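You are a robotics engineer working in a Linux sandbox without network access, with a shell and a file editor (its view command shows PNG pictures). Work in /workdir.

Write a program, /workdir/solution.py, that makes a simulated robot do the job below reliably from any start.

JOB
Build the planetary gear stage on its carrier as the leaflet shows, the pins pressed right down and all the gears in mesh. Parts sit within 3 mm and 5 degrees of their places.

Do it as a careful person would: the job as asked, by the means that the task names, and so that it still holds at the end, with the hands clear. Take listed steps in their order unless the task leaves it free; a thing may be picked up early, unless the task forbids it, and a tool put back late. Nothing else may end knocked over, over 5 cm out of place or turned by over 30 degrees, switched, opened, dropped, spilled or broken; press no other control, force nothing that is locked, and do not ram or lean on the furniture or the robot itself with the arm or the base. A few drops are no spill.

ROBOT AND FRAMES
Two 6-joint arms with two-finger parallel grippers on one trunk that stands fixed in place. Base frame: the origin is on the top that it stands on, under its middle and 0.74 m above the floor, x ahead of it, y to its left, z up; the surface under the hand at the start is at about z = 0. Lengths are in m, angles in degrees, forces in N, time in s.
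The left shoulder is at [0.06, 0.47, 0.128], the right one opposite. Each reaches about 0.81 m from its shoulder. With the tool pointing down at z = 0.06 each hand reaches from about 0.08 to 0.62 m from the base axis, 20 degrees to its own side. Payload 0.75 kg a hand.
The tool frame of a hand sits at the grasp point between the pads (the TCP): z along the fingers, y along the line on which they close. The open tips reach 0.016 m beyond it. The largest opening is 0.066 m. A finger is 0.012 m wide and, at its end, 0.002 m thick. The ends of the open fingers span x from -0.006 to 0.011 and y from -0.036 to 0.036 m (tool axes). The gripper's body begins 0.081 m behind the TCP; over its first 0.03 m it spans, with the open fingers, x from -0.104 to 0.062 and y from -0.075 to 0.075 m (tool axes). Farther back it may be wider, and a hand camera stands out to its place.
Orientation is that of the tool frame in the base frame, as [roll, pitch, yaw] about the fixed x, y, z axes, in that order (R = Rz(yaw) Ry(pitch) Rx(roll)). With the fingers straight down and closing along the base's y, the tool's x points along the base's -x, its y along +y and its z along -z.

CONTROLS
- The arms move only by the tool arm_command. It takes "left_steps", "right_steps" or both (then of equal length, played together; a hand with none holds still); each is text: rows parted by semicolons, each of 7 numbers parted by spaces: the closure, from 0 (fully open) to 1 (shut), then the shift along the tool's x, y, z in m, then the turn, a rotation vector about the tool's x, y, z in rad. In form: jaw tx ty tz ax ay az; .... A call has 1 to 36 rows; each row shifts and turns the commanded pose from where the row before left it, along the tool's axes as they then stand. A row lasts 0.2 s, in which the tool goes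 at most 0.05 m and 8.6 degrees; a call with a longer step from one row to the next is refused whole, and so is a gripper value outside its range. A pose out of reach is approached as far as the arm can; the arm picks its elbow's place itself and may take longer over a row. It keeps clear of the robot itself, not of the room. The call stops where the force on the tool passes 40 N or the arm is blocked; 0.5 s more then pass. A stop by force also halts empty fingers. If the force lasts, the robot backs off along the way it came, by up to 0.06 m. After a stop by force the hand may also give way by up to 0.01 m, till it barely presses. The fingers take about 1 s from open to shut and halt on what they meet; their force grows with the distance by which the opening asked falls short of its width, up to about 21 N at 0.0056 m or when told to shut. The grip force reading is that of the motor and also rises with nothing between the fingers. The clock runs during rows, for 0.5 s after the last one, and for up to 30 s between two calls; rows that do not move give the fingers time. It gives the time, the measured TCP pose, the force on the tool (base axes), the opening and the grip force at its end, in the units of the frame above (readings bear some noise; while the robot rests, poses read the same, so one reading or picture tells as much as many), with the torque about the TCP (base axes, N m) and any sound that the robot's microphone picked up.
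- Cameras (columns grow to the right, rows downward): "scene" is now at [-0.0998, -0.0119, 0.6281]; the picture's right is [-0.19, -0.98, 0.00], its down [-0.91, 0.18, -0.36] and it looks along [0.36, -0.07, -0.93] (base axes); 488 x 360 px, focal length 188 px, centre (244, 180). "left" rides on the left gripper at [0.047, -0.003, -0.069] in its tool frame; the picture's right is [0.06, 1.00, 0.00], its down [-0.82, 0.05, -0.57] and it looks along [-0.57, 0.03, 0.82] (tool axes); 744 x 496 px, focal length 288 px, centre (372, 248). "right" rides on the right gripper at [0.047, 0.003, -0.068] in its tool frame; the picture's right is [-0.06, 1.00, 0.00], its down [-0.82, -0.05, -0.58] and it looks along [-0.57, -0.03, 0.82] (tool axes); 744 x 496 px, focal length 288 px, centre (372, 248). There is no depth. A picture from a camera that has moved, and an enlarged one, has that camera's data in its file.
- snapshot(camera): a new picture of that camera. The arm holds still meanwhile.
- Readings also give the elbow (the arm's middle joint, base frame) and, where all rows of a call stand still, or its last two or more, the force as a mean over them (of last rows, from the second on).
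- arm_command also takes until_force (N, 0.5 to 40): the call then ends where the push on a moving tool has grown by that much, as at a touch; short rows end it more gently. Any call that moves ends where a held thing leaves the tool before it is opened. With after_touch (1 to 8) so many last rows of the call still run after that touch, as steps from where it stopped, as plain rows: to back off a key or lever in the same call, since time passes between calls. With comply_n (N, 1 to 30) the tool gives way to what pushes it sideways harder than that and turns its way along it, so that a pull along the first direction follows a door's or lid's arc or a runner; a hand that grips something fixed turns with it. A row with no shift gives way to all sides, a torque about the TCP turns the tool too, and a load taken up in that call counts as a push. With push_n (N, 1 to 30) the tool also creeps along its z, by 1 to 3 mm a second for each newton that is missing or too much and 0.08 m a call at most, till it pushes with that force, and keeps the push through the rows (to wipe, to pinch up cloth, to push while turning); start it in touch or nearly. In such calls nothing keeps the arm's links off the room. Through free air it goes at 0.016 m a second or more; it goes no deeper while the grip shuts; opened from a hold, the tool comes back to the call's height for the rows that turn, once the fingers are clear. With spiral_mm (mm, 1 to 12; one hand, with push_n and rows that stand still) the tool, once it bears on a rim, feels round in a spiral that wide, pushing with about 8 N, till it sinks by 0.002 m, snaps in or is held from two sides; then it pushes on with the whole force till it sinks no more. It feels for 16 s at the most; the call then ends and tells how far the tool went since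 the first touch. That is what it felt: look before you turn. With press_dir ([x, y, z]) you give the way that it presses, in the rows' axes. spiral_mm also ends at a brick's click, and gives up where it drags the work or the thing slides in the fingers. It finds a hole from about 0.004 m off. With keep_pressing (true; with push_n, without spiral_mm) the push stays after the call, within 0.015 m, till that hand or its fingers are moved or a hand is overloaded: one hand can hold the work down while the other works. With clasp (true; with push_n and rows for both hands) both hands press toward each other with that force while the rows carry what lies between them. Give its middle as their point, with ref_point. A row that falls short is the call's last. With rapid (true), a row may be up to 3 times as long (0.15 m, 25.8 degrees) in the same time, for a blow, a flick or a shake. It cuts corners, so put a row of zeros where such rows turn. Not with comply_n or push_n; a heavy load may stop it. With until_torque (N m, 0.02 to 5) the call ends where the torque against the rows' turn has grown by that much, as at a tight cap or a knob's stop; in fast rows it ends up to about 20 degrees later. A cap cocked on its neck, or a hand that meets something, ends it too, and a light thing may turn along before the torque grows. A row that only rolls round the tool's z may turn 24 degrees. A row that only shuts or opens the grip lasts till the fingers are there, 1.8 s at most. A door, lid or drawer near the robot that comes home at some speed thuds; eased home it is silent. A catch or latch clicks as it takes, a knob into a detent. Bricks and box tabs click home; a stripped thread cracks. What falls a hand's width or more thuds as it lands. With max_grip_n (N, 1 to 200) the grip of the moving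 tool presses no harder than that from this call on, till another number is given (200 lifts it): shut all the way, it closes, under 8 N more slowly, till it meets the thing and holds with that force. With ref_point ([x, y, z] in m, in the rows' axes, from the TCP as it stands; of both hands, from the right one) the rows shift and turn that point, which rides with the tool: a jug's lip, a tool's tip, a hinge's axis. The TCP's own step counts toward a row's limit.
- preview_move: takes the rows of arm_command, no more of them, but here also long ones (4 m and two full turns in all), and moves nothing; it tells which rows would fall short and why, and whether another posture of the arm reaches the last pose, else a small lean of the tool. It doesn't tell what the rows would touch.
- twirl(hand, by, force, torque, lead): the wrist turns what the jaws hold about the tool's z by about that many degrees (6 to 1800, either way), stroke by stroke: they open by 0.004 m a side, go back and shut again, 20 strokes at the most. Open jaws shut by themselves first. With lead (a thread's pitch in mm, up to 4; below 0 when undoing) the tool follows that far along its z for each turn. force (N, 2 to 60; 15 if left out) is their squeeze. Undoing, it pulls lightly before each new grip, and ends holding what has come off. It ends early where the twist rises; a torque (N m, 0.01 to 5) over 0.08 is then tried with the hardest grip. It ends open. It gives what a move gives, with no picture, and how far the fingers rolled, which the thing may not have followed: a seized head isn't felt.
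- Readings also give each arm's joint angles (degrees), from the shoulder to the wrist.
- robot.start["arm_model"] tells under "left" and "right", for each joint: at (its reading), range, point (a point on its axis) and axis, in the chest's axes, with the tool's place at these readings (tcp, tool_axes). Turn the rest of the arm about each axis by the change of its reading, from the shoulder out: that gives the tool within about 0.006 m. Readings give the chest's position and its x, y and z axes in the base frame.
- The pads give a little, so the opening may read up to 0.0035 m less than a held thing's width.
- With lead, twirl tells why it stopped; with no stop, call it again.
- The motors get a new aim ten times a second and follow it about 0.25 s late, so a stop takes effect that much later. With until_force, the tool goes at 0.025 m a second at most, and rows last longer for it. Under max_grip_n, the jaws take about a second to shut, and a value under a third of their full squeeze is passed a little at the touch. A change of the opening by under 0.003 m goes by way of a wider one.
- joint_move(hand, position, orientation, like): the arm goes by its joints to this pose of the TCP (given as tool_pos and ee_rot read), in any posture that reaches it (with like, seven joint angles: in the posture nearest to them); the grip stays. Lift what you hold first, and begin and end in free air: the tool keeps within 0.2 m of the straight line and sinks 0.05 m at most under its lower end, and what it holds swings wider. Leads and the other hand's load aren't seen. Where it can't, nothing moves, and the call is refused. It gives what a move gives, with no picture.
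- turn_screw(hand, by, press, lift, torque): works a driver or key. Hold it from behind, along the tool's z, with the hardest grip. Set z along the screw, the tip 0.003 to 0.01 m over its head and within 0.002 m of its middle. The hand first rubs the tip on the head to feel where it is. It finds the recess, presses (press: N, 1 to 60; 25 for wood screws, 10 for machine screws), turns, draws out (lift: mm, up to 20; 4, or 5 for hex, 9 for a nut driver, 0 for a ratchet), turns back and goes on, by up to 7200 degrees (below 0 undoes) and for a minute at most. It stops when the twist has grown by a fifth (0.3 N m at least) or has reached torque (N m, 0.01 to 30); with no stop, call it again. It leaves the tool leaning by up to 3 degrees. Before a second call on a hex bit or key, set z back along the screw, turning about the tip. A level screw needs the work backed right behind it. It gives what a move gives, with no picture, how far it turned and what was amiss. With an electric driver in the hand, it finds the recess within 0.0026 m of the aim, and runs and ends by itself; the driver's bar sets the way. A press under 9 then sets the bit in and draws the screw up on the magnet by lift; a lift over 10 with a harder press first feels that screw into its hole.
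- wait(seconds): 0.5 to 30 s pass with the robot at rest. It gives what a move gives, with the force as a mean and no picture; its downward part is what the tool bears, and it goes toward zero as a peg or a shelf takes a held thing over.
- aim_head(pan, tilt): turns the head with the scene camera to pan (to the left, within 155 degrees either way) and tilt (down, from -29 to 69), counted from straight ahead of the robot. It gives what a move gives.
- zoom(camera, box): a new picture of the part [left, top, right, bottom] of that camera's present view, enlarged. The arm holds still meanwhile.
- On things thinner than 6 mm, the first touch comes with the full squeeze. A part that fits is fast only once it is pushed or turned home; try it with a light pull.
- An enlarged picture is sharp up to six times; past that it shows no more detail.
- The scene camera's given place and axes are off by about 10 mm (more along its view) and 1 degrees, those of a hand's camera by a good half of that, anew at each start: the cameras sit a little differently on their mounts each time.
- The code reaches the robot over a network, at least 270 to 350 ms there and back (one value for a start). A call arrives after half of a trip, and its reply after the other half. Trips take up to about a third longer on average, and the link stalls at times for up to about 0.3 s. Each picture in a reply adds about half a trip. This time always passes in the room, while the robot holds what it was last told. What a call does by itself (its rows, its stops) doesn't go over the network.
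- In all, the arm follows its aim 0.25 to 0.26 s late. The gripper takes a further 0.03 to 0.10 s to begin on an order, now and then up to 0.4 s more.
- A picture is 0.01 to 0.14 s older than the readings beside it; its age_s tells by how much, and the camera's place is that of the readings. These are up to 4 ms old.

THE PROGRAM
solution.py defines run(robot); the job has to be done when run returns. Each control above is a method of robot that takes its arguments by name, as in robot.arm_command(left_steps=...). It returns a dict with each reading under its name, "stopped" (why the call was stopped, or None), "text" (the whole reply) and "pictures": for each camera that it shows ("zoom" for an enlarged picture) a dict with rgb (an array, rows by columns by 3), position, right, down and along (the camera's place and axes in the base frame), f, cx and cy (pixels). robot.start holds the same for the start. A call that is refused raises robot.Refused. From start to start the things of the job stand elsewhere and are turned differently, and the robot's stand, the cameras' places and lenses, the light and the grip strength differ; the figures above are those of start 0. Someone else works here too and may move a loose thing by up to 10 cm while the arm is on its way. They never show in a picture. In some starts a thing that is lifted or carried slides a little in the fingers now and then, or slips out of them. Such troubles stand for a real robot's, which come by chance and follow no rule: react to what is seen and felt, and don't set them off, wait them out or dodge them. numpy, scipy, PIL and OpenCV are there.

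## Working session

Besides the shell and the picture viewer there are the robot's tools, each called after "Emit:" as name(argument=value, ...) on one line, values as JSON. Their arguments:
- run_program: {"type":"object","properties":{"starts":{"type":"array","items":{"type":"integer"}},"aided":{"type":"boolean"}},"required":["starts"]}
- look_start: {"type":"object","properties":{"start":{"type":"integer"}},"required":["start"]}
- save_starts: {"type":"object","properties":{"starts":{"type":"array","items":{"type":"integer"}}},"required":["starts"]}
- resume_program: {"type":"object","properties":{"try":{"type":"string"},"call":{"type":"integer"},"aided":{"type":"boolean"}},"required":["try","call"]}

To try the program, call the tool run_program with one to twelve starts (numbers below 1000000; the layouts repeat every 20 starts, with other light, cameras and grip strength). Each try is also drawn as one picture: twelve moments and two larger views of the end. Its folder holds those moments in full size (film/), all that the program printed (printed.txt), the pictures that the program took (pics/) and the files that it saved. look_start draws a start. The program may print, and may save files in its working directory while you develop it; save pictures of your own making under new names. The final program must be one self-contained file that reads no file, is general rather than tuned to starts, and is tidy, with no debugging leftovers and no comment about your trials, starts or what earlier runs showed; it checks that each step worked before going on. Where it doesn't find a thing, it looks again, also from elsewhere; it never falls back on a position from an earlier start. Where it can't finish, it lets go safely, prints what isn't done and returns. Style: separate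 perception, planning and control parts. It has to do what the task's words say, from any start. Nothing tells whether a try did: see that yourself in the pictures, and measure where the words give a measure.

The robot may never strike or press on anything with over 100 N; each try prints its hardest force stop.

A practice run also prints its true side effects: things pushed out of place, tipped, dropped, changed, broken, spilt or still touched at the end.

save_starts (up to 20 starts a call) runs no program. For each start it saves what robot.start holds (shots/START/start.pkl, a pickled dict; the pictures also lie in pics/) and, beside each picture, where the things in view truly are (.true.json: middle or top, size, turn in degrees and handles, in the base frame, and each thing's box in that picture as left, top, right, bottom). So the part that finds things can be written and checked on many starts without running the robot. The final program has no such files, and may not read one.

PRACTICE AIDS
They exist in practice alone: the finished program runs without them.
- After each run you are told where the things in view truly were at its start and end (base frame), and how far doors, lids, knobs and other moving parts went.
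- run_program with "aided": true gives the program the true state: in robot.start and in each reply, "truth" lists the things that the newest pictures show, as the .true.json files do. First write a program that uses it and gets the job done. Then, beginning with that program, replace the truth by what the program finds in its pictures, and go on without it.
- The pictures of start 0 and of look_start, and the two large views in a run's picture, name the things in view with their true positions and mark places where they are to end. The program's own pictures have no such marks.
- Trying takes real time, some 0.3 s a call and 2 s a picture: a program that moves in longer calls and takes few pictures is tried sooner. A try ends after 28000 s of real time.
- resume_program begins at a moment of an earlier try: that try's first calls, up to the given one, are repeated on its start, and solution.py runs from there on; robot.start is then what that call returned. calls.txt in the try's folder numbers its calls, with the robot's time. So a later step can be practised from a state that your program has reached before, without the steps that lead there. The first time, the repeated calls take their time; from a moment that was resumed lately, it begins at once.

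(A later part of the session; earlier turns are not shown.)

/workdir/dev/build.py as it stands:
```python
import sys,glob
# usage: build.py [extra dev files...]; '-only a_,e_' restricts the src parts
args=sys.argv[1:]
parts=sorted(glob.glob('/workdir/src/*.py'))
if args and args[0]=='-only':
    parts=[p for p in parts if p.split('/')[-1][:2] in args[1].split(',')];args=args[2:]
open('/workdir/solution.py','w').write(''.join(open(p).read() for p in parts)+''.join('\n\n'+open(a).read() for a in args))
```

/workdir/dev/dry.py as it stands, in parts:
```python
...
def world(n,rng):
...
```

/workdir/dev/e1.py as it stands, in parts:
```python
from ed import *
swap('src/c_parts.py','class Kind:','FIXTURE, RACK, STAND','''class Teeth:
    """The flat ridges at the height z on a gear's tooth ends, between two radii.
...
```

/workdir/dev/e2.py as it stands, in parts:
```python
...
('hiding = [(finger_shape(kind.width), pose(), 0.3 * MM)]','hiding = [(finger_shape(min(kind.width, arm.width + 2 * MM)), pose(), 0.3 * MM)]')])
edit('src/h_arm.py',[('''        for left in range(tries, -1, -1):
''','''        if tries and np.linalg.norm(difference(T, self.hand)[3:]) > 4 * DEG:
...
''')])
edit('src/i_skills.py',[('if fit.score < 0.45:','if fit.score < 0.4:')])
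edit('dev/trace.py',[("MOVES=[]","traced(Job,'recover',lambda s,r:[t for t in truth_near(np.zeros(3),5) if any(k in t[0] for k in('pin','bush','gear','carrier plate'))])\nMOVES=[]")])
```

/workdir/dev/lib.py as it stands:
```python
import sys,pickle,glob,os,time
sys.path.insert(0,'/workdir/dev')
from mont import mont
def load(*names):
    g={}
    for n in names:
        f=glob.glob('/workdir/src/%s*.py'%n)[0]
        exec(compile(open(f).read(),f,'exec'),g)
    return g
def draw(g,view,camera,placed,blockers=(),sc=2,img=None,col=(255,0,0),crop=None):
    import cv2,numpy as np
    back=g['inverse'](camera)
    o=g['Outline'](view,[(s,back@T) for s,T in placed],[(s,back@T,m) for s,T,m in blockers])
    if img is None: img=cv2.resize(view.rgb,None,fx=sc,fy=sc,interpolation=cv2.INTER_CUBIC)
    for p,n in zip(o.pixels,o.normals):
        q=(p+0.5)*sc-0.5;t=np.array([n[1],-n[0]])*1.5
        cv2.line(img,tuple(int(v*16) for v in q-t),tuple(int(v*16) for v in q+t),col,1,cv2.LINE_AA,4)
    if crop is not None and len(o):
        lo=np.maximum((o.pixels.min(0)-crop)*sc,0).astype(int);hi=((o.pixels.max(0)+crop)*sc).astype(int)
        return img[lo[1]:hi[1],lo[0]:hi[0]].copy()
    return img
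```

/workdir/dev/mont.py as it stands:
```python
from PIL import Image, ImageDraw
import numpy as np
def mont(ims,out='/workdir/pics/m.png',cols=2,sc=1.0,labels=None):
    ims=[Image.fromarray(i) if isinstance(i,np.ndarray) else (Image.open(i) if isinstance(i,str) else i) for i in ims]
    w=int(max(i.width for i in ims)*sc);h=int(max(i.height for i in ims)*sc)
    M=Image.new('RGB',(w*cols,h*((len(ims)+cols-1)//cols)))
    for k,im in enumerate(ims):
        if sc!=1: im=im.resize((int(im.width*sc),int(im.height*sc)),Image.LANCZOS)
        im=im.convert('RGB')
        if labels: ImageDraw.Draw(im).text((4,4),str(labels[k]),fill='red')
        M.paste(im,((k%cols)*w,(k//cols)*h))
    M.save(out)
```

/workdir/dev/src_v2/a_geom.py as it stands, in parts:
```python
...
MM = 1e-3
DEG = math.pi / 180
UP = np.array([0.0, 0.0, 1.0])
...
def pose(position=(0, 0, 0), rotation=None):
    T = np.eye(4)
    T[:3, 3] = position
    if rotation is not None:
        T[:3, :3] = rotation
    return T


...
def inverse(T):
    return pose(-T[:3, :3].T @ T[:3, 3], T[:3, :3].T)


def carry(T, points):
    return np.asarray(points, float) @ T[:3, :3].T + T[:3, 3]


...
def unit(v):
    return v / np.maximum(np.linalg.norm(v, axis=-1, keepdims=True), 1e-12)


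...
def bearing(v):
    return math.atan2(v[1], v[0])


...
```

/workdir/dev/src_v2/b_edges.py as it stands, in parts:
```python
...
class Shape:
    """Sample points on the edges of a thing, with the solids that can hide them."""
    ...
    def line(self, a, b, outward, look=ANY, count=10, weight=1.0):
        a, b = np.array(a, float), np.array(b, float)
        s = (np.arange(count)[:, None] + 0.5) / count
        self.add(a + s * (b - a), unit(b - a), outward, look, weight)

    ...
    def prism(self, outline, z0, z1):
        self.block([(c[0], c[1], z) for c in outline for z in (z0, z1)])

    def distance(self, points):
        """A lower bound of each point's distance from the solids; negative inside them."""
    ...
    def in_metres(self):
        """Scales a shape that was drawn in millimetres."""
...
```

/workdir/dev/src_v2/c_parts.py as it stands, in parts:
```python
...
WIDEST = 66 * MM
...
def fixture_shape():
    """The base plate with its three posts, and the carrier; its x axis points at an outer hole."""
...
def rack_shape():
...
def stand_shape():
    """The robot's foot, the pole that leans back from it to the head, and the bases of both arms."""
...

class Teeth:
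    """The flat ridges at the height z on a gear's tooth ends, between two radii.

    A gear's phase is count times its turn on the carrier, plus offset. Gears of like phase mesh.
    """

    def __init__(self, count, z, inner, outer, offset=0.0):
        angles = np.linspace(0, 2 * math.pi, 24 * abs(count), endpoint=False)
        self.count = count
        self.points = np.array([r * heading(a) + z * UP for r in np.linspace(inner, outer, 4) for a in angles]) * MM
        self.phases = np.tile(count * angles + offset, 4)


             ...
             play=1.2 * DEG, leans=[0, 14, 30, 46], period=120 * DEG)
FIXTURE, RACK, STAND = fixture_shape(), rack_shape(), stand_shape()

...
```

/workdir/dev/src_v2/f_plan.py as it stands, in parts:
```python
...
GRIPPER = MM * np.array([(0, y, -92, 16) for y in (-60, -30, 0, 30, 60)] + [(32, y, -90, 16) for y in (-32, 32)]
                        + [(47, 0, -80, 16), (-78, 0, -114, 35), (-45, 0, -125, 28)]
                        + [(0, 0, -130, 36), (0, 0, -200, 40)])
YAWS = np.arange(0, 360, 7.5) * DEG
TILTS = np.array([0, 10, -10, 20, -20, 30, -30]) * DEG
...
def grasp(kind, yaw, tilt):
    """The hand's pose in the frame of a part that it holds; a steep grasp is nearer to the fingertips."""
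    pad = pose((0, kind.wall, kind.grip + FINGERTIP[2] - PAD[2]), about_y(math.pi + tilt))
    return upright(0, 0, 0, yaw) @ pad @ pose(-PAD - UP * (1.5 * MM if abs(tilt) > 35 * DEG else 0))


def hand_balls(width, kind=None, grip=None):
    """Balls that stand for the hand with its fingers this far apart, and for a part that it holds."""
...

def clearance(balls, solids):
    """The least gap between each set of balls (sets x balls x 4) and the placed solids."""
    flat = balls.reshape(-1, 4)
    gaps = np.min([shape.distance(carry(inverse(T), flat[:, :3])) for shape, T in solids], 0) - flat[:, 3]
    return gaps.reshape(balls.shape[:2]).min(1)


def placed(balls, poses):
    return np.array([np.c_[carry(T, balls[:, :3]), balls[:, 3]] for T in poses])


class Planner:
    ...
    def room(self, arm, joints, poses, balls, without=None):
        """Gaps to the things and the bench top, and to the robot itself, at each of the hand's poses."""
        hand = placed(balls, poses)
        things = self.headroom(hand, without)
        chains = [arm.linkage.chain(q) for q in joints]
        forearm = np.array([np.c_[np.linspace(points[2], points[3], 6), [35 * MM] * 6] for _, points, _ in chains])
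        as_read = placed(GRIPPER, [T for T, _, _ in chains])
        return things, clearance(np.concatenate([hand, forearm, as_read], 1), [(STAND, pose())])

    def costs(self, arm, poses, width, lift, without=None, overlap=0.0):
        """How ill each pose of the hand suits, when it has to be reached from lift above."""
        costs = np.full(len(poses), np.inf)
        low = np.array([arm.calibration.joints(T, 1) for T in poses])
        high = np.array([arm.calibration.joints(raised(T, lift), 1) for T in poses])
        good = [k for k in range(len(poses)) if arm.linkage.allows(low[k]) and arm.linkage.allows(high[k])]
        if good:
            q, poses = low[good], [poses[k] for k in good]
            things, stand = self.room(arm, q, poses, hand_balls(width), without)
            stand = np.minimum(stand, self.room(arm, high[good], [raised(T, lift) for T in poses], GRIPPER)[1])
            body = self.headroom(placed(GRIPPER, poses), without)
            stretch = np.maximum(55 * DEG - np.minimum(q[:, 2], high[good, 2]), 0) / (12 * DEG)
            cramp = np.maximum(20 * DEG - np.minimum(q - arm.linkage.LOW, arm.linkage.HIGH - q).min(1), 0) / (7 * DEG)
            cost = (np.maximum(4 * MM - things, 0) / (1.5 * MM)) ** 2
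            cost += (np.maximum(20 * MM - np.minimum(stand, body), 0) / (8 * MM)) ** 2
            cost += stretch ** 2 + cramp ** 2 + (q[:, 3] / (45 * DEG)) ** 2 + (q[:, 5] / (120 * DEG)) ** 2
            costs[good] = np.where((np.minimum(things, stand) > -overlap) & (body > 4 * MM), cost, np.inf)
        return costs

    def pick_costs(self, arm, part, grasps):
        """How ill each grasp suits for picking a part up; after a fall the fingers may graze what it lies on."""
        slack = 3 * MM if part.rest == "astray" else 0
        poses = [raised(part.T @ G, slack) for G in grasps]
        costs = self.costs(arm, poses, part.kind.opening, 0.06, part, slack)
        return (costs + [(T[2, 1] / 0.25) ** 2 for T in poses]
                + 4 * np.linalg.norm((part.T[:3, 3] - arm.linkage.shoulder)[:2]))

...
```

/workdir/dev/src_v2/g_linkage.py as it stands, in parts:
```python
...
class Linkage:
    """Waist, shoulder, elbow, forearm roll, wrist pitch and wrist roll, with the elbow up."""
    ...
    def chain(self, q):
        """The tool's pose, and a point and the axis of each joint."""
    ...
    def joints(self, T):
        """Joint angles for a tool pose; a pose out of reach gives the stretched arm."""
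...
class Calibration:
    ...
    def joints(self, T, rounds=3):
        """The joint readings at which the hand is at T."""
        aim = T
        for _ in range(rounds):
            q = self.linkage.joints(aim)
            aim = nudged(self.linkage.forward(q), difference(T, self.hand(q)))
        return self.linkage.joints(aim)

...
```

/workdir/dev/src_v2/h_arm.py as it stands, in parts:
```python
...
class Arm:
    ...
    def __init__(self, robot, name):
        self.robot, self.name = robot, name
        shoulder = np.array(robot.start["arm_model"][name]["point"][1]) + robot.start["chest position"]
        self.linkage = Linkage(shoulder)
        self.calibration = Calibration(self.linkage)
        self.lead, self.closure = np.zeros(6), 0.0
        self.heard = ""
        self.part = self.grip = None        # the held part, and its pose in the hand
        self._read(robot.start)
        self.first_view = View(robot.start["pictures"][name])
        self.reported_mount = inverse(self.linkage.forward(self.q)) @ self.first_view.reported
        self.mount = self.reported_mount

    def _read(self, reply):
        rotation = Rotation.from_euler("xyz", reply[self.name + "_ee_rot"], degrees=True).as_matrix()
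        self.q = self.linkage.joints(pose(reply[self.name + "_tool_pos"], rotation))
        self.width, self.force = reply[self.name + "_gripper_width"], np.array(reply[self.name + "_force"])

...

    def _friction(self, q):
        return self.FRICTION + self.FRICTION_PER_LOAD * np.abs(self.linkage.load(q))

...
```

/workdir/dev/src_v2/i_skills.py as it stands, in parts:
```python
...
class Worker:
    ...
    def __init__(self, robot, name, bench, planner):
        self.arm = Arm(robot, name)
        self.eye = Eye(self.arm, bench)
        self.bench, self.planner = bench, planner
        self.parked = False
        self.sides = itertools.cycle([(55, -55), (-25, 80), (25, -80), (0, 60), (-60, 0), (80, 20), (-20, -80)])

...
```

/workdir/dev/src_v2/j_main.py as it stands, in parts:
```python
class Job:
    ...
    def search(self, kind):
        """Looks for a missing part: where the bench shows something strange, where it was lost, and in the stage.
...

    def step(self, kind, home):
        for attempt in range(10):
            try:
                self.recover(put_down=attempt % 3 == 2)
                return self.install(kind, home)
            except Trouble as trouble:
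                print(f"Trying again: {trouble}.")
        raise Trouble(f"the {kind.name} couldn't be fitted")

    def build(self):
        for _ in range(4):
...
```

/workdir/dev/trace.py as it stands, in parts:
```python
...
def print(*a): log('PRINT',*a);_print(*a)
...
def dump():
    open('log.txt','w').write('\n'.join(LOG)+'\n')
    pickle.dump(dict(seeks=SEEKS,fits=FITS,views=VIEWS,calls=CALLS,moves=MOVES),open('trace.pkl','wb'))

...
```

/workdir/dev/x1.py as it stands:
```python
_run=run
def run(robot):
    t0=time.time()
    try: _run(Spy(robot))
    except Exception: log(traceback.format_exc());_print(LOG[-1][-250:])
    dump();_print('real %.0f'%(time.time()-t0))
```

```bash
cd /workdir/dev; cat > q31.py <<'EOF'
from lib import *
import re,collections
g=load('a_','b_','c_','d_','e_','f_','g_');globals().update(g)
np.set_printoptions(precision=1,suppress=True,linewidth=220)
out=pickle.load(open('/workdir/runs/031_start419/prev2.pkl','rb'))
C=collections.Counter();B=[];FREE=[]
for h,own,ang,z,tilt,path,text in out:
    sg=-1 if h=='right' else 1;L=Linkage([0.06,0.47*sg,0.128])
    m=re.search(r'fall short: row ([\d, ]+)\(row (\d+): ([^;]*); short by ([\d.]+) m and ([\d.]+)',text)
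    if not m: C['none: '+text[:50]]+=1;FREE+=[(h,own,T) for T in path[5:]];continue
    r=int(m[2]);C[(own,m[3],r>6)]+=1
    FREE+=[(h,own,T) for T in path[5:r-1]]
    if r>6 and 'body' in m[3]:
        B.append((h,own,ang,z,tilt,path[r-2],path[r-1],float(m[4])))
for k,v in C.most_common(): print(v,k)
pickle.dump((B,FREE),open('bound.pkl','wb'))
def gap(h,T):
    sg=-1 if h=='right' else 1;L=Linkage([0.06,0.47*sg,0.128]);q=L.joints(T);_,pts,_=L.chain(q)
    fore=np.c_[np.linspace(pts[2],pts[3],6),[35*MM]*6]
    b=np.r_[placed(hand_balls(WIDEST),[T])[0],fore]
    d=STAND.distance(b[:,:3])-b[:,3];return d.min(),d.argmin(),q
for own in(True,False):
    G=np.array([gap(b[0],b[6])[0] for b in B if b[1]==own])*1e3
    print(own,len(G),np.percentile(G,[0,10,25,50,75,90,97,100]))
for b in sorted(B,key=lambda b:-gap(b[0],b[6])[0])[:40]:
    gp,i,q=gap(b[0],b[6]);sg=-1 if b[0]=='right' else 1
    c=np.array([0.06,0.47*sg,0]) if b[1] else np.zeros(3)
    print(b[0],b[1],'ang %.0f z %.0f tilt %d'%(b[2]/DEG,b[3]*1e3,b[4]),'gap %.0f ball %d'%(gp*1e3,i),'base in tool',carry(inverse(b[6]),c+UP*0.128)*1e3,'q',q/DEG)
EOF
python3 q31.py
```

```text
388 (True, "the arm would meet the robot's body", True)
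165 (False, "the arm would meet the robot's body", True)
116 none: every row is in reach
4 (False, 'joint 5 at its end (1 is at the shoulder)', False)
4 (True, "the arm would meet the robot's body", False)
4 (True, 'joint 5 at its end (1 is at the shoulder)', False)
3 (False, "the arm would meet the robot's body", False)
2 (True, 'joint 1 at its end (1 is at the shoulder)', True)
1 (False, 'joint 6 at its end (1 is at the shoulder)', True)
True 388 [-44.4 -26.  -11.6   4.9  13.5  19.   25.9  37.4]
False 165 [-38.6 -20.  -16.  -10.9  -5.9  -2.2   1.8   4.4]
left True ang -15 z 80 tilt 30 gap 37 ball 14 base in tool [130.9 -25.   20.2] q [-19.8 -14.  141.    3.2  82.9   5.1]
right True ang 32 z 80 tilt -30 gap 37 ball 73 base in tool [-117.7  -85.7   12.5] q [ 48.1 -14.  141.  -11.1  81.3 162.1]
left True ang -86 z 80 tilt 30 gap 36 ball 15 base in tool [119.8 -82.5  13.7] q [-100.9  -13.8  140.8   10.6   81.4   17.1]
right True ang 68 z 80 tilt 50 gap 33 ball 15 base in tool [107.7 -82.8  53.7] q [ 48.4   1.9 134.6  13.3  92.1  11.9]
left True ang -77 z 80 tilt 30 gap 33 ball 18 base in tool [126.6  19.3  17.7] q [-73.  -15.1 142.   -2.5  83.   -4.1]
right True ang 73 z 80 tilt 20 gap 32 ball 7 base in tool [123.4  66.9  -6.2] q [ 83.1 -22.5 144.8  -7.   76.6 -17.4]
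left True ang -127 z 80 tilt -30 gap 31 ball 17 base in tool [-125.7  -45.7   17.1] q [-117.5  -14.5  141.5   -6.    82.5  170.4]
right True ang 11 z 80 tilt 30 gap 30 ball 63 base in tool [ 103.6 -103.     4.4] q [ -9.1 -15.4 142.3  13.9  80.3  22.6]
right True ang 113 z 15 tilt -20 gap 29 ball 11 base in tool [ 144.8  -32.8 -173. ] q [118.3 -24.3 162.4 -12.6  23.   25.3]
left True ang -110 z 15 tilt -30 gap 29 ball 90 base in tool [  62.9  150.4 -166.8] q [-137.9  -14.5  159.4   50.6   38.8 -117.2]
right True ang 53 z 80 tilt -30 gap 27 ball 8 base in tool [-120.   -46.    13.9] q [ 63.1 -15.8 142.7  -6.2  82.6 170.1]
right True ang 82 z 30 tilt 20 gap 27 ball 89 base in tool [ -89.2  132.4 -136.8] q [101.1 -24.4 158.3 -28.3  40.8 -94.4]
right True ang 42 z 30 tilt 10 gap 25 ball 67 base in tool [ 80.  161.8 -85.4] q [ 52.1 -16.6 150.  -10.8  52.4 -51.6]
right True ang 110 z 15 tilt -20 gap 25 ball 11 base in tool [ 107.2  -91.1 -159.3] q [126.4 -25.7 163.3 -28.3  31.5  69.2]
right True ang 94 z 30 tilt -50 gap 25 ball 87 base in tool [   5.5 -175.9 -159. ] q [138.5  -1.8 156.6 -63.2  57.9 150.2]
right True ang 120 z 15 tilt -30 gap 24 ball 75 base in tool [  11.  -182.  -136.8] q [150.5  -9.1 154.1 -42.3  47.5 129.5]
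right True ang 84 z 30 tilt 0 gap 23 ball 67 base in tool [113.1 124.2 -98. ] q [ 84.  -21.9 153.4   0.   48.5 -47.7]
right True ang 49 z 30 tilt 0 gap 23 ball 63 base in tool [  98.8 -143.3  -98. ] q [ 49.3 -20.5 152.4  -0.   48.2  55.4]
right True ang 55 z 30 tilt 0 gap 23 ball 63 base in tool [140.4 -68.1 -98. ] q [ 55.1 -24.7 155.5  -0.   49.3  25.9]
right True ang 130 z 30 tilt 0 gap 23 ball 53 base in tool [-112.3  124.9  -98. ] q [ 130.5  -21.9  153.4    0.    48.5 -132. ]
right True ang 124 z 30 tilt 0 gap 22 ball 87 base in tool [  31.7 -171.1  -98. ] q [124.3 -20.5 152.4  -0.   48.2  79.5]
left True ang -46 z 30 tilt 0 gap 22 ball 89 base in tool [-57.6 164.2 -98. ] q [ -46.   -20.5  152.4    0.    48.2 -109.3]
left True ang -102 z 30 tilt 0 gap 22 ball 85 base in tool [ -76.7 -156.2  -98. ] q [-101.6  -20.5  152.4   -0.    48.2  116.1]
right True ang 128 z 50 tilt 30 gap 22 ball 87 base in tool [  32.7 -167.8  -71.2] q [ 96.5 -15.5 149.9  29.1  64.3  43.9]
left True ang -104 z 50 tilt -20 gap 21 ball 6 base in tool [ 100.4  109.5 -119.6] q [-123.5  -33.7  158.9   23.7   46.5  -73.7]
right True ang 1 z 15 tilt -10 gap 21 ball 79 base in tool [ 127.9   76.  -137.3] q [ -5.1 -25.  160.4   9.2  36.6 -40.5]
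right True ang 125 z 15 tilt 0 gap 21 ball 7 base in tool [ 153.4  -52.1 -113. ] q [125.3 -20.  155.9  -0.   44.1  18.8]
right True ang 63 z 30 tilt -20 gap 21 ball 5 base in tool [ 122.3  -52.6 -148.8] q [ 73.4 -34.3 164.  -17.   33.7  41.2]
left True ang -87 z 30 tilt -10 gap 21 ball 63 base in tool [  89.9 -136.  -115.4] q [-77.4 -24.4 156.  -12.6  44.3  70.2]
right True ang 106 z 30 tilt 0 gap 21 ball 55 base in tool [134.6  78.8 -98. ] q [106.3 -24.7 155.5   0.   49.3 -30.4]
left True ang -124 z 50 tilt -20 gap 21 ball 93 base in tool [  -8.8 -166.9  -79.8] q [-100.7  -22.1  151.6  -22.6   58.5  119.7]
left True ang -96 z 50 tilt -10 gap 21 ball 91 base in tool [ 62.3 156.1 -90.2] q [-107.   -26.6  152.6   12.3   52.   -82.2]
right True ang 45 z 15 tilt 10 gap 21 ball 77 base in tool [ -92.6  139.3 -131.1] q [  55.   -19.7  156.5  -13.9   39.  -109.2]
right True ang 21 z 50 tilt 30 gap 21 ball 85 base in tool [ -65.9 -141.1 -128.1] q [-10.8 -26.6 158.4  39.7  50.7  72.2]
left True ang -74 z 15 tilt 0 gap 20 ball 7 base in tool [ 142.6   46.4 -113. ] q [-73.9 -22.8 158.    0.   44.8 -18. ]
right True ang 50 z 80 tilt -20 gap 20 ball 89 base in tool [-105.7  108.2  -12.6] q [  34.8  -22.   144.5   11.3   74.8 -151.1]
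right True ang 94 z 30 tilt -10 gap 20 ball 67 base in tool [ 128.4   66.6 -122.2] q [ 88.2 -30.5 159.8   7.5  42.3 -35.7]
right True ang 111 z 50 tilt 20 gap 20 ball 41 base in tool [ 30.6 167.9 -71.9] q [132.7 -20.1 150.  -21.2  60.1 -54.3]
right True ang 117 z 50 tilt 20 gap 19 ball 31 base in tool [ 50.  166.2 -64.8] q [137.5 -18.5 148.7 -19.9  61.4 -49.4]
right True ang 0 z 30 tilt 50 gap 19 ball 89 base in tool [   7.1  181.4 -144. ] q [ 45.1  -0.5 154.7 -58.6  60.3 -29. ]
```

```bash
cd /workdir/dev; cat > q32.py <<'EOF'
from lib import *
g=load('a_','b_','c_','d_','e_','f_','g_');globals().update(g)
np.set_printoptions(precision=1,suppress=True,linewidth=220)
B,FREE=pickle.load(open('bound.pkl','rb'))
def rel(h,T):
    sg=-1 if h=='right' else 1;T=T.copy();T[:3,3]-=[0.06,0.47*sg,0];return T
# level hands: radius of the TCP at the boundary by height and the bearing of the base in the hand
for z in (0.015,0.03,0.05,0.08,0.12,0.18):
    L=[]
    for b in B:
        if b[1] and b[4]==0 and b[3]==z:
            T=rel(b[0],b[6]);p=carry(inverse(T),[0,0,0]);L.append((round(abs(bearing(p))/DEG),round(np.linalg.norm(T[:2,3])*1e3+b[7]*1e3-3),round(abs(b[2])/DEG)))
    print(z,sorted(L))
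# free poses: least radius of points on the tool axis, by height
F=np.array([rel(h,T) for h,own,T in FREE if own])
for back in(0,0.03,0.06,0.09,0.12,0.16,0.2):
    P=F[:,:3,3]-back*F[:,:3,2];r=np.linalg.norm(P[:,:2],axis=1)
    print(back,[(int(z*1e3),int(r[m].min()*1e3)) for z in np.arange(0,0.3,0.02) for m in[(P[:,2]>=z)&(P[:,2]<z+0.02)] if m.any()])
EOF
python3 q32.py
```

```text
0.015 [(2, 167, 128), (7, 153, 79), (8, 147, 72), (14, 145, 17), (18, 151, 74), (19, 163, 125), (41, 167, 63), (49, 165, 16), (49, 172, 61), (51, 175, 121), (52, 174, 125), (56, 168, 2), (58, 167, 10), (72, 175, 48), (103, 173, 13), (112, 186, 110), (132, 161, 15), (137, 159, 83), (137, 171, 101), (146, 162, 114), (152, 154, 79), (159, 154, 53), (163, 156, 79)]
0.03 [(16, 147, 59), (26, 156, 55), (29, 154, 36), (30, 151, 67), (30, 162, 106), (48, 168, 84), (49, 164, 76), (55, 176, 49), (79, 174, 124), (80, 162, 73), (100, 174, 125), (109, 178, 46), (115, 171, 91), (116, 175, 102), (122, 164, 77), (132, 174, 130), (139, 151, 61), (157, 159, 135), (161, 141, 87), (165, 143, 114)]
0.05 [(14, 126, 20), (36, 145, 64), (44, 168, 132), (52, 159, 50), (62, 160, 77), (74, 173, 104), (76, 167, 18), (77, 162, 69), (84, 166, 62), (107, 162, 7), (129, 166, 110), (136, 151, 20), (142, 158, 18), (144, 147, 85), (163, 137, 24), (164, 174, 138)]
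0.08 [(5, 124, 110), (15, 129, 30), (20, 131, 51), (33, 142, 49), (50, 154, 93), (63, 146, 11), (65, 143, 67), (65, 158, 114), (90, 158, 112), (90, 158, 127), (92, 155, 38), (122, 156, 118), (127, 148, 85), (137, 145, 125), (148, 130, 48), (151, 135, 47), (154, 128, 41), (155, 123, 19), (161, 130, 52)]
0.12 [(2, 67, 108), (5, 70, 64), (21, 75, 33), (35, 88, 46), (38, 90, 84), (50, 91, 66), (71, 94, 2), (71, 97, 125), (73, 97, 78), (81, 95, 68), (83, 95, 43), (84, 96, 13), (92, 94, 49), (93, 98, 111), (99, 97, 114), (108, 93, 81), (112, 94, 33), (116, 92, 21), (126, 89, 57), (126, 94, 99), (151, 75, 118), (152, 81, 104), (153, 77, 106), (155, 75, 21), (161, 68, 76)]
0.18 []
0 [(0, 107), (20, 120), (40, 126), (80, 119), (100, 65), (120, 65), (180, 65)]
0.03 [(20, 130), (40, 128), (60, 133), (80, 126), (100, 120), (120, 103), (140, 60), (180, 85), (200, 61)]
0.06 [(40, 153), (60, 141), (80, 133), (100, 123), (120, 115), (140, 110), (160, 55), (180, 65), (200, 87), (220, 51), (240, 65)]
0.09 [(40, 185), (60, 176), (80, 158), (100, 128), (120, 113), (140, 123), (160, 93), (180, 92), (200, 50), (220, 72), (240, 47), (260, 42)]
0.12 [(60, 202), (80, 167), (100, 173), (120, 143), (140, 108), (160, 102), (180, 70), (200, 126), (220, 45), (240, 61), (280, 32)]
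0.16 [(80, 221), (100, 154), (120, 180), (140, 166), (160, 127), (180, 96), (200, 89), (220, 39), (240, 65), (260, 38), (280, 36)]
0.2 [(80, 245), (100, 262), (120, 262), (140, 146), (160, 224), (180, 160), (200, 98), (220, 75), (240, 10), (260, 79), (280, 51)]
```

```bash
cd /workdir/dev; sed -n '/^class Shape/,/^class /p' ../src/b_edges.py | head -130; cat > q33.py <<'EOF'
from lib import *
from scipy.optimize import least_squares
g=load('a_','b_','c_','d_','e_','f_','g_');globals().update(g)
np.set_printoptions(precision=1,suppress=True,linewidth=220)
B,FREE=pickle.load(open('bound.pkl','rb'))
def rel(h,T):
    sg=-1 if h=='right' else 1;T=T.copy();T[:3,3]-=[0.06,0.47*sg,0];return T
B=[b for b in B if b[1] and b[3]<0.1]
P=[]
for b in B:
    T=b[6].copy();T[:3,3]+=unit(b[5][:3,3]-b[6][:3,3])*min(b[7],0.006);P.append(rel(b[0],T))
balls=placed(hand_balls(WIDEST),P)
def tube(b,R,H):
    r=np.linalg.norm(b[...,:2],axis=-1)-R;z=b[...,2]-H
    return np.minimum(np.maximum(r,z),0)+np.hypot(np.maximum(r,0),np.maximum(z,0))-b[...,3]
def box(b,X,Y,H,x0=0):
    d=np.stack([np.abs(b[...,0]-x0)-X,np.abs(b[...,1])-Y,b[...,2]-H],-1)
    return np.minimum(d.max(-1),0)+np.linalg.norm(np.maximum(d,0),axis=-1)-b[...,3]
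for name,f,x0 in(('tube',lambda x:tube(balls,x[0],x[1]).min(1)-x[2],[.11,.08,.01]),('box',lambda x:box(balls,x[0],x[1],x[2],x[4]).min(1)-x[3],[.1,.1,.08,.01,0]),
    ('tube+tail',lambda x:np.minimum(tube(balls,x[0],x[1]),box(balls,.1,x[3],x[4],-.1)).min(1)-x[2],[.11,.08,.01,.09,.08])):
    r=least_squares(f,x0,loss='soft_l1',f_scale=0.004,x_scale=0.01);print(name,r.x*1e3,np.percentile(r.fun*1e3,[0,3,10,25,50,75,90,97,100]))
    for a in range(0,140,20):
        m=[a<=abs(b[2])/DEG<a+20 for b in B];print('   ',a,np.percentile(r.fun[m]*1e3,[10,50,90]))
EOF
python3 q33.py; grep -h "pick right planet\|pick left planet" ../runs/*start[12]19/log.txt ../runs/*start19/log.txt 2>/dev/null| cut -c1-200; ls -d ../runs/*19
```

```text
class Shape:
    """Sample points on the edges of a thing, with the solids that can hide them."""

    def __init__(self, enough=0.42):
        self.enough = enough                # the score from which a fit counts
        self.samples = np.zeros((0, 12))    # point, tangent, outward direction, look, weight
        self.barrels = []                   # round walls, whose outline depends on the view
        self.tubes, self.holes = [], []
        self.blocks = []                    # convex solids, as the planes that bound them

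    def add(self, points, tangents, outward, look, weight):
        n = len(points)
        block = np.c_[points, np.broadcast_to(tangents, (n, 3)), np.broadcast_to(outward, (n, 3)),
                      np.tile([*look, weight], (n, 1))]
        self.samples = np.r_[self.samples, block]

    def circle(self, radius, z, look=ANY, at=(0, 0), count=36, weight=1.0, arc=(0, 2 * math.pi), facing=0.0):
        a = arc[0] + (np.arange(count) + 0.5) / count * (arc[1] - arc[0])
        out = np.c_[np.cos(a), np.sin(a), 0 * a]
        self.add(radius * out + [at[0], at[1], z], np.cross(UP, out), out + facing * UP, look, weight)

    def line(self, a, b, outward, look=ANY, count=10, weight=1.0):
        a, b = np.array(a, float), np.array(b, float)
        s = (np.arange(count)[:, None] + 0.5) / count
        self.add(a + s * (b - a), unit(b - a), outward, look, weight)

    def barrel(self, radius, z0, z1, look=ANY, at=(0, 0), count=8, weight=1.0):
        self.barrels.append((np.array(at[:2], float), radius, z0, z1, look, count, weight))

    def tube(self, inner, outer, z0, z1, at=(0, 0)):
        self.tubes.append((np.array(at[:2], float), inner, outer, z0, z1))

    def hole(self, radius, at=(0, 0)):
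        self.holes.append((np.array(at[:2], float), radius))

    def block(self, corners):
        self.blocks.append(np.unique(ConvexHull(corners).equations.round(6), axis=0))

    def prism(self, outline, z0, z1):
        self.block([(c[0], c[1], z) for c in outline for z in (z0, z1)])

    def distance(self, points):
        """A lower bound of each point's distance from the solids; negative inside them."""
        nearest = np.full(len(points), np.inf)
        for at, inner, outer, z0, z1 in self.tubes:
            r = np.linalg.norm(points[:, :2] - at, axis=1)
            beside = np.maximum(r - outer, inner - r) if inner else r - outer
            over = np.maximum(points[:, 2] - z1, z0 - points[:, 2])
            nearest = np.minimum(nearest, np.where(np.minimum(beside, over) > 0, np.hypot(beside, over),
                                                   np.maximum(beside, over)))
        for planes in self.blocks:
            nearest = np.minimum(nearest, (points @ planes[:, :3].T + planes[:, 3]).max(1))
        for at, radius in self.holes:
            nearest = np.maximum(nearest, radius - np.linalg.norm(points[:, :2] - at, axis=1))
        return nearest

    def in_metres(self):
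        """Scales a shape that was drawn in millimetres."""
        self.samples[:, :3] *= MM
        self.barrels = [(at * MM, r * MM, z0 * MM, z1 * MM, *rest) for at, r, z0, z1, *rest in self.barrels]
        self.tubes = [tuple(value * MM for value in tube) for tube in self.tubes]
        self.holes = [(at * MM, radius * MM) for at, radius in self.holes]
        self.blocks = [planes * [1, 1, 1, MM] for planes in self.blocks]
        return self

    def seen_from(self, eye):
        """All edge samples for a camera at eye (in the shape's frame)."""
        outline = Shape()
        for at, radius, z0, z1, look, count, weight in self.barrels:
            to_eye = eye[:2] - at
            distance = np.linalg.norm(to_eye)
            if distance > 1.3 * radius:
                for side in (-1, 1):
                    out = heading(bearing(to_eye) + side * math.acos(radius / distance))
                    foot = np.r_[at, 0] + radius * out
                    outline.line(foot + UP * z0, foot + UP * z1, out, look, count, weight)
        return np.r_[self.samples, outline.samples]

    def hides(self, points, eye, grow):
        """Which points the solids, grown by a margin, hide from eye (all in the shape's frame)."""
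        ray = eye - points
        hidden = np.zeros(len(points), bool)
        rise = np.where(np.abs(ray[:, 2]) < 1e-9, 1e-9, ray[:, 2])
        run = np.maximum((ray[:, :2] ** 2).sum(1), 1e-12)
        for at, inner, outer, z0, z1 in self.tubes:
            a, b = (z0 - grow - points[:, 2]) / rise, (z1 + grow - points[:, 2]) / rise
            near, far = np.maximum(np.minimum(a, b), 0), np.minimum(np.maximum(a, b), 1)
            offset = points[:, :2] - at
            closest = np.clip(-(offset * ray[:, :2]).sum(1) / run, near, far)
            radii = [np.linalg.norm(offset + t[:, None] * ray[:, :2], axis=1) for t in (closest, near, far)]
            hidden |= (far > near) & (radii[0] < outer + grow) & (np.maximum(radii[1], radii[2]) > inner - grow)
        for planes in self.blocks:
            height = points @ planes[:, :3].T + planes[:, 3] - grow
            slope = ray @ planes[:, :3].T
            slope[np.abs(slope) < 1e-12] = 1e-12
            t = -height / slope
            near = np.maximum(np.where(slope < 0, t, -np.inf).max(1), 0)
            far = np.minimum(np.where(slope > 0, t, np.inf).min(1), 1)
            hidden |= far > near
        return hidden


class View:
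tube [170.4 141.1 -60.7] [-22.  -10.   -7.2  -4.5   0.3   3.6   6.6  14.2  62. ]
    0 [-9.7 -2.7  2.2]
    20 [-6.   1.5  5.3]
    40 [-7.7  1.2  5.3]
    60 [-8.1 -3.   1.6]
    80 [-7.7 -1.3  5. ]
    100 [-6.2  1.7  5.7]
    120 [-1.3  4.7 24.6]
box [113.4 115.5 102.3 -20.5   2.1] [-22.4 -15.8 -11.2  -6.8   0.    5.9  10.1  14.2  54.3]
    0 [-7.   3.3  9.3]
    20 [-13.   -4.2   6.6]
    40 [-15.9  -6.    1.9]
    60 [-11.2  -0.1  11.2]
    80 [-2.8  4.2 13.1]
    100 [-8.2  2.5 10.3]
    120 [-9.  -1.6 12.1]
tube+tail [131.9 102.7 -22.8  96.9  86.3] [-21.4  -9.4  -6.9  -4.2   0.4   3.5   5.7   8.9  24.8]
    0 [-9.3 -2.2  2.8]
    20 [-5.4  2.   5.7]
    40 [-7.2  1.8  5.8]
    60 [-7.6 -2.5  2.1]
    80 [-7.1 -0.7  5.5]
    100 [-5.6  2.   6.3]
    120 [-5.5  2.1  5.6]
../runs/009_start119
../runs/029_start419
../runs/030_start419
../runs/031_start419
```

```bash
cd /workdir/dev; cat > q34.py <<'EOF'
from dry import *
K=Shape()
for side in(-1,1):
    c=np.array([60,470*side,0]);K.tube(0,109,-50,80,at=c);K.prism([c+(x,y,0) for x in(-180,0) for y in(-75,75)],-50,64)
K=K.in_metres()
B,FREE=pickle.load(open('bound.pkl','rb'))
P=[]
for b in B:
    T=b[6].copy();T[:3,3]+=unit(b[5][:3,3]-b[6][:3,3])*min(b[7],0.006);P.append(T)
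own=np.array([b[1] for b in B]);z=np.array([b[3] for b in B]);tilt=np.array([b[4] for b in B])
G=clearance(placed(hand_balls(WIDEST),P),[(K,pose()),(STAND,pose())])*1e3
pc=[0,3,10,25,50,75,90,97,100]
print('own low',np.percentile(G[own&(z<0.06)],pc));print('own high',np.percentile(G[own&(z>0.06)],pc));print('trunk',np.percentile(G[~own],pc))
for t in(0,10,20,30,50,65): print(t,np.percentile(G[own&(z<0.06)&(abs(tilt)==t)],pc))
for n in range(20):
    job=world(n,np.random.default_rng(0));line=[]
    for p in job.bench.loose:
        arm=job.arms[0 if p.T[1,3]>0 else 1];arm.calibration.values[:]=0
        r=np.linalg.norm((p.T[:3,3]-arm.linkage.shoulder)[:2])
        if r<0.2+p.kind.radius:
            s=[]
            for t in TILTS:
                gs=[grasp(p.kind,y,t) for y in YAWS];c=job.planner.pick_costs(arm,p,gs);gp=clearance(placed(hand_balls(WIDEST),[p.T@x for x in gs]),[(K,pose())])
                ok=np.isfinite(c);s.append('%.0f'%(gp[ok].max()*1e3) if ok.any() else '-')
            line.append('%s r%.0f %s'%(p.kind.name,r*1e3,'/'.join(s)))
    print(n,line)
EOF
python3 q34.py
```

```text
own low [-40.94 -20.04 -10.48  -6.19  -1.49   2.12   5.6    8.31  11.39]
own high [-32.69 -28.85 -26.21 -18.73  -8.15   0.1    5.2    6.88  11.01]
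trunk [-34.76 -22.38 -17.3  -11.8   -7.21  -1.75   1.59   5.77   8.59]
0 [-37.59 -30.93 -10.82  -8.99  -1.19   2.63   5.6    9.24  11.39]
10 [-40.94 -22.04 -14.22  -6.51  -2.93   1.64   4.84   5.45   6.29]
20 [-21.73 -18.77 -11.26  -5.8   -1.97   1.71   5.89   7.79  10.07]
30 [-15.06 -12.29  -5.91  -1.47   0.83   2.37   5.     6.24  10.67]
50 [-21.36 -16.14  -8.36  -5.36  -2.18   2.43   6.19   8.48  10.76]
65 [-9.7  -9.4  -8.68 -6.82 -6.12 -2.69 -1.92 -1.18 -0.87]
0 ['pin r206 56/71/64/86/77/90/77', 'sun r175 53/60/44/61/50/61/48', 'plate r217 59/73/59/90/73/103/75', 'planet r163 11/25/24/39/35/50/37', 'planet r200 40/56/44/72/57/85/65']
1 ['sun r175 54/60/44/61/50/61/48']
2 ['plate r218 60/75/60/91/79/90/90', 'planet r160 9/23/22/37/30/48/31', 'bush r206 48/63/50/79/67/92/79']
3 ['pin r205 56/70/64/86/77/90/77', 'sun r175 53/60/44/61/50/61/48', 'plate r206 50/64/52/80/71/92/81', 'planet r176 21/36/34/51/47/63/49', 'planet r175 20/34/34/49/45/61/48']
4 ['pin r205 56/70/64/86/76/90/77', 'sun r174 53/60/44/61/50/61/47']
5 ['plate r150 11/21/2/32/22/36/21', 'planet r171 17/31/31/46/41/53/44', 'bush r162 12/26/25/40/33/49/33']
6 ['pin r206 56/71/64/86/77/90/77', 'sun r175 54/60/44/61/50/61/48', 'plate r224 67/81/64/97/83/111/98']
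7 ['pin r205 56/70/64/86/77/90/77', 'sun r175 53/60/44/61/50/61/48', 'plate r204 47/62/51/77/69/89/76', 'planet r161 10/24/21/38/27/47/34', 'bush r182 27/41/38/57/52/68/55']
8 ['sun r175 54/60/44/61/50/61/48', 'plate r237 78/93/74/109/93/122/111', 'planet r173 17/32/34/47/41/60/42']
9 ['plate r185 30/45/41/60/53/71/58', 'planet r167 14/28/28/43/38/54/40', 'bush r175 21/35/36/50/45/62/49']
10 ['sun r203 68/82/70/88/76/88/78', 'plate r243 84/99/79/115/98/128/118', 'bush r151 8/19/4/31/21/38/21']
11 ['plate r188 34/48/43/63/58/59/61', 'planet r168 14/29/30/43/38/51/38', 'bush r175 21/36/34/50/47/60/47']
12 ['pin r206 57/71/64/86/77/91/78', 'sun r175 54/61/44/62/51/61/48', 'plate r194 38/53/45/68/63/80/67', 'planet r202 44/59/46/74/57/88/74', 'planet r196 39/54/42/69/57/83/70', 'bush r179 24/39/37/53/51/64/51']
13 ['plate r220 62/77/61/93/80/106/94', 'planet r194 36/52/42/67/57/80/67']
14 ['sun r175 54/61/45/62/51/62/48', 'plate r179 25/41/40/56/48/67/54', 'planet r176 21/36/34/50/41/62/49', 'planet r188 31/46/38/61/55/74/61']
15 ['sun r204 69/83/71/89/77/89/79', 'plate r180 27/41/40/56/51/66/53', 'planet r178 22/38/34/52/48/62/49']
16 ['ring r231 100/106/101/119/106/126/120', 'plate r146 11/19/2/30/20/33/18', 'bush r206 49/62/49/78/60/92/75']
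17 ['pin r206 56/71/64/86/77/90/77', 'sun r175 53/60/44/61/50/61/48', 'bush r172 18/33/34/48/41/59/42']
18 ['pin r205 56/70/64/85/76/89/76', 'sun r174 53/59/43/60/49/60/47', 'planet r182 26/40/36/56/50/69/56', 'planet r160 9/23/21/37/32/46/33']
19 ['sun r175 54/60/44/61/50/61/48', 'plate r175 22/37/38/52/45/62/49', 'planet r208 50/64/49/80/68/94/82', 'planet r143 6/13/-7/24/14/31/14']
```

```bash
cd /workdir/dev; cat ed.py; cat > /tmp/e.py <<'EOF'
from ed import *
import re
def sub(f,a,b):
    p='/workdir/src/'+f;s=open(p).read();assert s.count(a)==1,(f,a,s.count(a));open(p,'w').write(s.replace(a,b))
sub('c_parts.py','''class Teeth:
''','''def keep_out_shape():
    """The room round the bases of its arms that the robot doesn't let a hand enter."""
    s = Shape()
    for side in (-1, 1):
        centre = np.array([60, 470 * side, 0])
        s.tube(0, 112, -50, 83, at=centre)
        s.prism([centre + (x, y, 0) for x in (-180, 0) for y in (-78, 78)], -50, 67)
    return s.in_metres()


class Teeth:
''')
sub('c_parts.py','FIXTURE, RACK, STAND = fixture_shape(), rack_shape(), stand_shape()','FIXTURE, RACK, STAND, KEEP_OUT = fixture_shape(), rack_shape(), stand_shape(), keep_out_shape()')
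sub('f_plan.py','''        as_read = placed(GRIPPER, [T for T, _, _ in chains])
        return things, clearance(np.concatenate([hand, forearm, as_read], 1), [(STAND, pose())])
''','''        as_read = placed(OPEN_HAND, [T for T, _, _ in chains])
        stand = clearance(np.concatenate([hand, forearm, as_read[:, :len(GRIPPER)]], 1), [(STAND, pose())])
        return things, np.minimum(stand, clearance(as_read, [(KEEP_OUT, pose())]))
''')
sub('f_plan.py','''def clearance(balls, solids):''','''OPEN_HAND = hand_balls(WIDEST)


def clearance(balls, solids):''')
sub('f_plan.py','''            costs[good] = np.where(''','''            for joints in arm.shunned:
                cost += 6 * np.exp(-np.sum(((high[good] - joints) / (20 * DEG)) ** 2, 1))
            costs[good] = np.where(''')
sub('h_arm.py','''        self._read(robot.start)
''','''        self.goal, self.shunned = None, []  # the pose last travelled for, and joint readings that led to trouble
        self._read(robot.start)
''')
sub('h_arm.py','''    def _friction(self, q):''','''    def shun_goal(self):
        """Has the next try come from another side."""
        if self.goal is not None:
            self.shunned.append(self.calibration.joints(self.goal))
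        self.goal = None

    def _friction(self, q):''')
sub('i_skills.py','''        self.parked = False
        routes =''','''        self.parked, self.arm.goal = False, goal
        routes =''')
sub('j_main.py','''    def step(self, kind, home):
''','''    def step(self, kind, home):
        for arm in self.arms:
            arm.goal, arm.shunned = None, []
''')
sub('j_main.py','''                print(f"Trying again: {trouble}.")
''','''                print(f"Trying again: {trouble}.")
                for arm in self.arms:
                    arm.shun_goal()
''')
EOF
PYTHONPATH=. python3 /tmp/e.py && (python3 dry.py 1 19 0 2 4 6 8 10 12 14 16 > /tmp/d1.txt & python3 dry.py 1 1 3 5 7 9 11 13 15 17 18 > /tmp/d2.txt; wait; cat /tmp/d1.txt /tmp/d2.txt)
```

```text
def edit(p,pairs):
    p='/workdir/'+p;s=open(p).read()
    for a,b in pairs:
        assert a in s,(p,a);s=s.replace(a,b)
    open(p,'w').write(s)
def swap(p,start,end,new):
    p='/workdir/'+p;s=open(p).read();a=s.index(start);b=s.index(end,a) if end else len(s)
    open(p,'w').write(s[:a]+new+s[b:])
19: pinR0(0,0) pinR0(0,0) pinR0(0,0) busL0(0,0) busL0(0,0) busL0(0,0) plaR0(0,0) plaR0(0,0) plaR10(2,0) rinL0(1,0) sunR0(0,0) plaL0(1,0) 10s
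0: pinR0(0,0) pinR0(0,0) pinR0(0,0) busL0(0,0) busL0(0,0) busL10(0,0) plaR0(0,0) plaR0(0,0) plaR0(1,0) rinL0(1,0) sunR0(0,0) plaL0(0,0) 10s
2: pinR0(0,0) pinR0(0,1) pinR0(0,0) busL0(0,0) busL0(0,0) busL0(0,0) plaR0(0,0) plaR0(1,0) plaR10(2,0) rinL0(1,1) sunR0(0,0) plaL0(0,0) 14s
4: pinR0(0,0) pinR0(0,0) pinR0(0,0) busL0(0,0) busL0(0,0) busL10(1,1) plaR0(0,0) plaR0(0,0) plaR10(2,0) rinL0(1,0) sunR0(0,0) plaL0(0,0) 9s
6: pinR0(0,0) pinR0(0,0) pinR0(0,0) busL0(0,0) busL0(0,0) busL10(1,1) plaR0(0,0) plaR0(0,0) plaR0(2,0) rinL0(1,0) sunR0(0,0) plaL0(0,0) 10s
8: pinR0(0,0) pinR0(0,0) pinR0(0,0) busL0(0,0) busL0(0,0) busL0(0,1) plaR0(0,0) plaR0(0,0) plaR0(1,0) rinL0(1,1) sunR0(0,0) plaL0(0,0) 8s
10: pinR0(0,0) pinR0(0,0) pinR0(0,0) busL0(0,0) busL10(0,0) busL10(1,0) plaR0(0,0) plaR0(0,0) plaR0(0,0) rinL0(1,0) sunR0(0,0) plaL0(0,0) 10s
12: pinR0(0,0) pinR0(0,0) pinR0(0,0) busL0(0,0) busL0(0,0) busL0(1,0) plaR0(0,0) plaR0(0,0) plaR0(0,0) rinL0(1,0) sunR0(0,0) plaL0(0,0) 7s
14: pinR0(0,0) pinR0(0,0) pinR0(0,0) busL0(0,0) busL0(0,0) busL10(1,0) plaR0(0,0) plaR0(0,0) plaR0(2,0) rinL0(1,0) sunR0(0,0) plaL0(0,0) 8s
16: pinL10(0,0) pinL20(0,0) pinL0(1,0) busR0(0,0) busR0(0,0) busR0(0,0) plaL10(1,0) plaR0(1,0) plaL0(0,0) rinR0(1,1) sunL10(0,0) plaR20(0,0) 12s
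1: pinR0(0,0) pinR0(0,0) pinR0(0,0) busL0(0,0) busL0(0,0) busL0(0,1) plaR0(0,0) plaR0(0,0) plaR10(2,0) rinL0(1,1) sunR0(0,0) plaL0(0,0) 12s
3: pinR0(0,0) pinR0(0,0) pinR0(0,0) busL0(0,0) busL0(0,0) busL10(1,1) plaR0(0,0) plaR10(2,0) plaR10(2,0) rinL0(1,2) sunR0(0,0) plaL0(0,0) 13s
5: pinR0(0,0) pinR0(0,0) pinR0(0,0) busL0(0,0) busL0(0,0) busL0(0,0) plaR0(0,0) plaR0(0,1) plaR0(0,0) rinL0(1,0) sunR0(0,0) plaL0(1,0) 10s
7: pinR0(0,0) pinR0(0,0) pinR0(0,0) busL0(0,0) busL10(0,0) busL10(1,1) plaR0(0,0) plaR0(0,0) plaR10(1,0) rinL0(1,1) sunR0(0,0) plaL0(0,0) 9s
9: pinR0(0,0) pinR0(0,1) pinR0(0,0) busL0(0,0) busL0(0,0) busL0(0,0) plaR0(0,0) plaR0(1,0) plaR10(1,0) rinL0(1,2) sunR0(0,0) plaL0(0,0) 9s
11: pinR0(0,0) pinR0(0,1) pinR0(0,0) busL0(0,0) busL0(0,0) busL10(0,0) plaR0(0,0) plaR10(1,1) plaR10(2,0) rinL0(1,0) sunR0(0,0) plaL0(0,0) 12s
13: pinR0(0,0) pinR0(0,0) pinR0(0,0) busL0(0,0) busL0(0,0) busL0(0,0) plaR0(0,0) plaR0(0,1) plaR0(0,0) rinL0(1,0) sunR0(0,0) plaL0(0,0) 8s
15: pinR0(0,0) pinR0(0,0) pinR0(0,0) busL0(0,0) busL0(0,0) busL0(1,0) plaR0(0,0) plaR0(0,0) plaR0(1,0) rinL0(1,0) sunR0(0,0) plaL10(0,0) 8s
17: pinR0(0,0) pinR0(0,0) pinR0(0,0) busL0(0,0) busL0(0,0) busL10(0,1) plaR0(0,0) plaR0(0,0) plaR0(0,0) rinL0(1,1) sunR0(0,0) plaL0(0,0) 8s
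18: pinR0(0,0) pinR0(0,0) pinR0(0,0) busL0(0,0) busL0(0,0) busL0(0,1) plaR0(0,0) plaR0(0,0) plaR10(1,0) rinL0(1,0) sunR0(0,0) plaL0(0,0) 10s
```

```bash
cd /workdir; python3 dev/build.py dev/trace.py dev/x1.py; awk 'length>120' src/*.py
```

```text
(no output)
```

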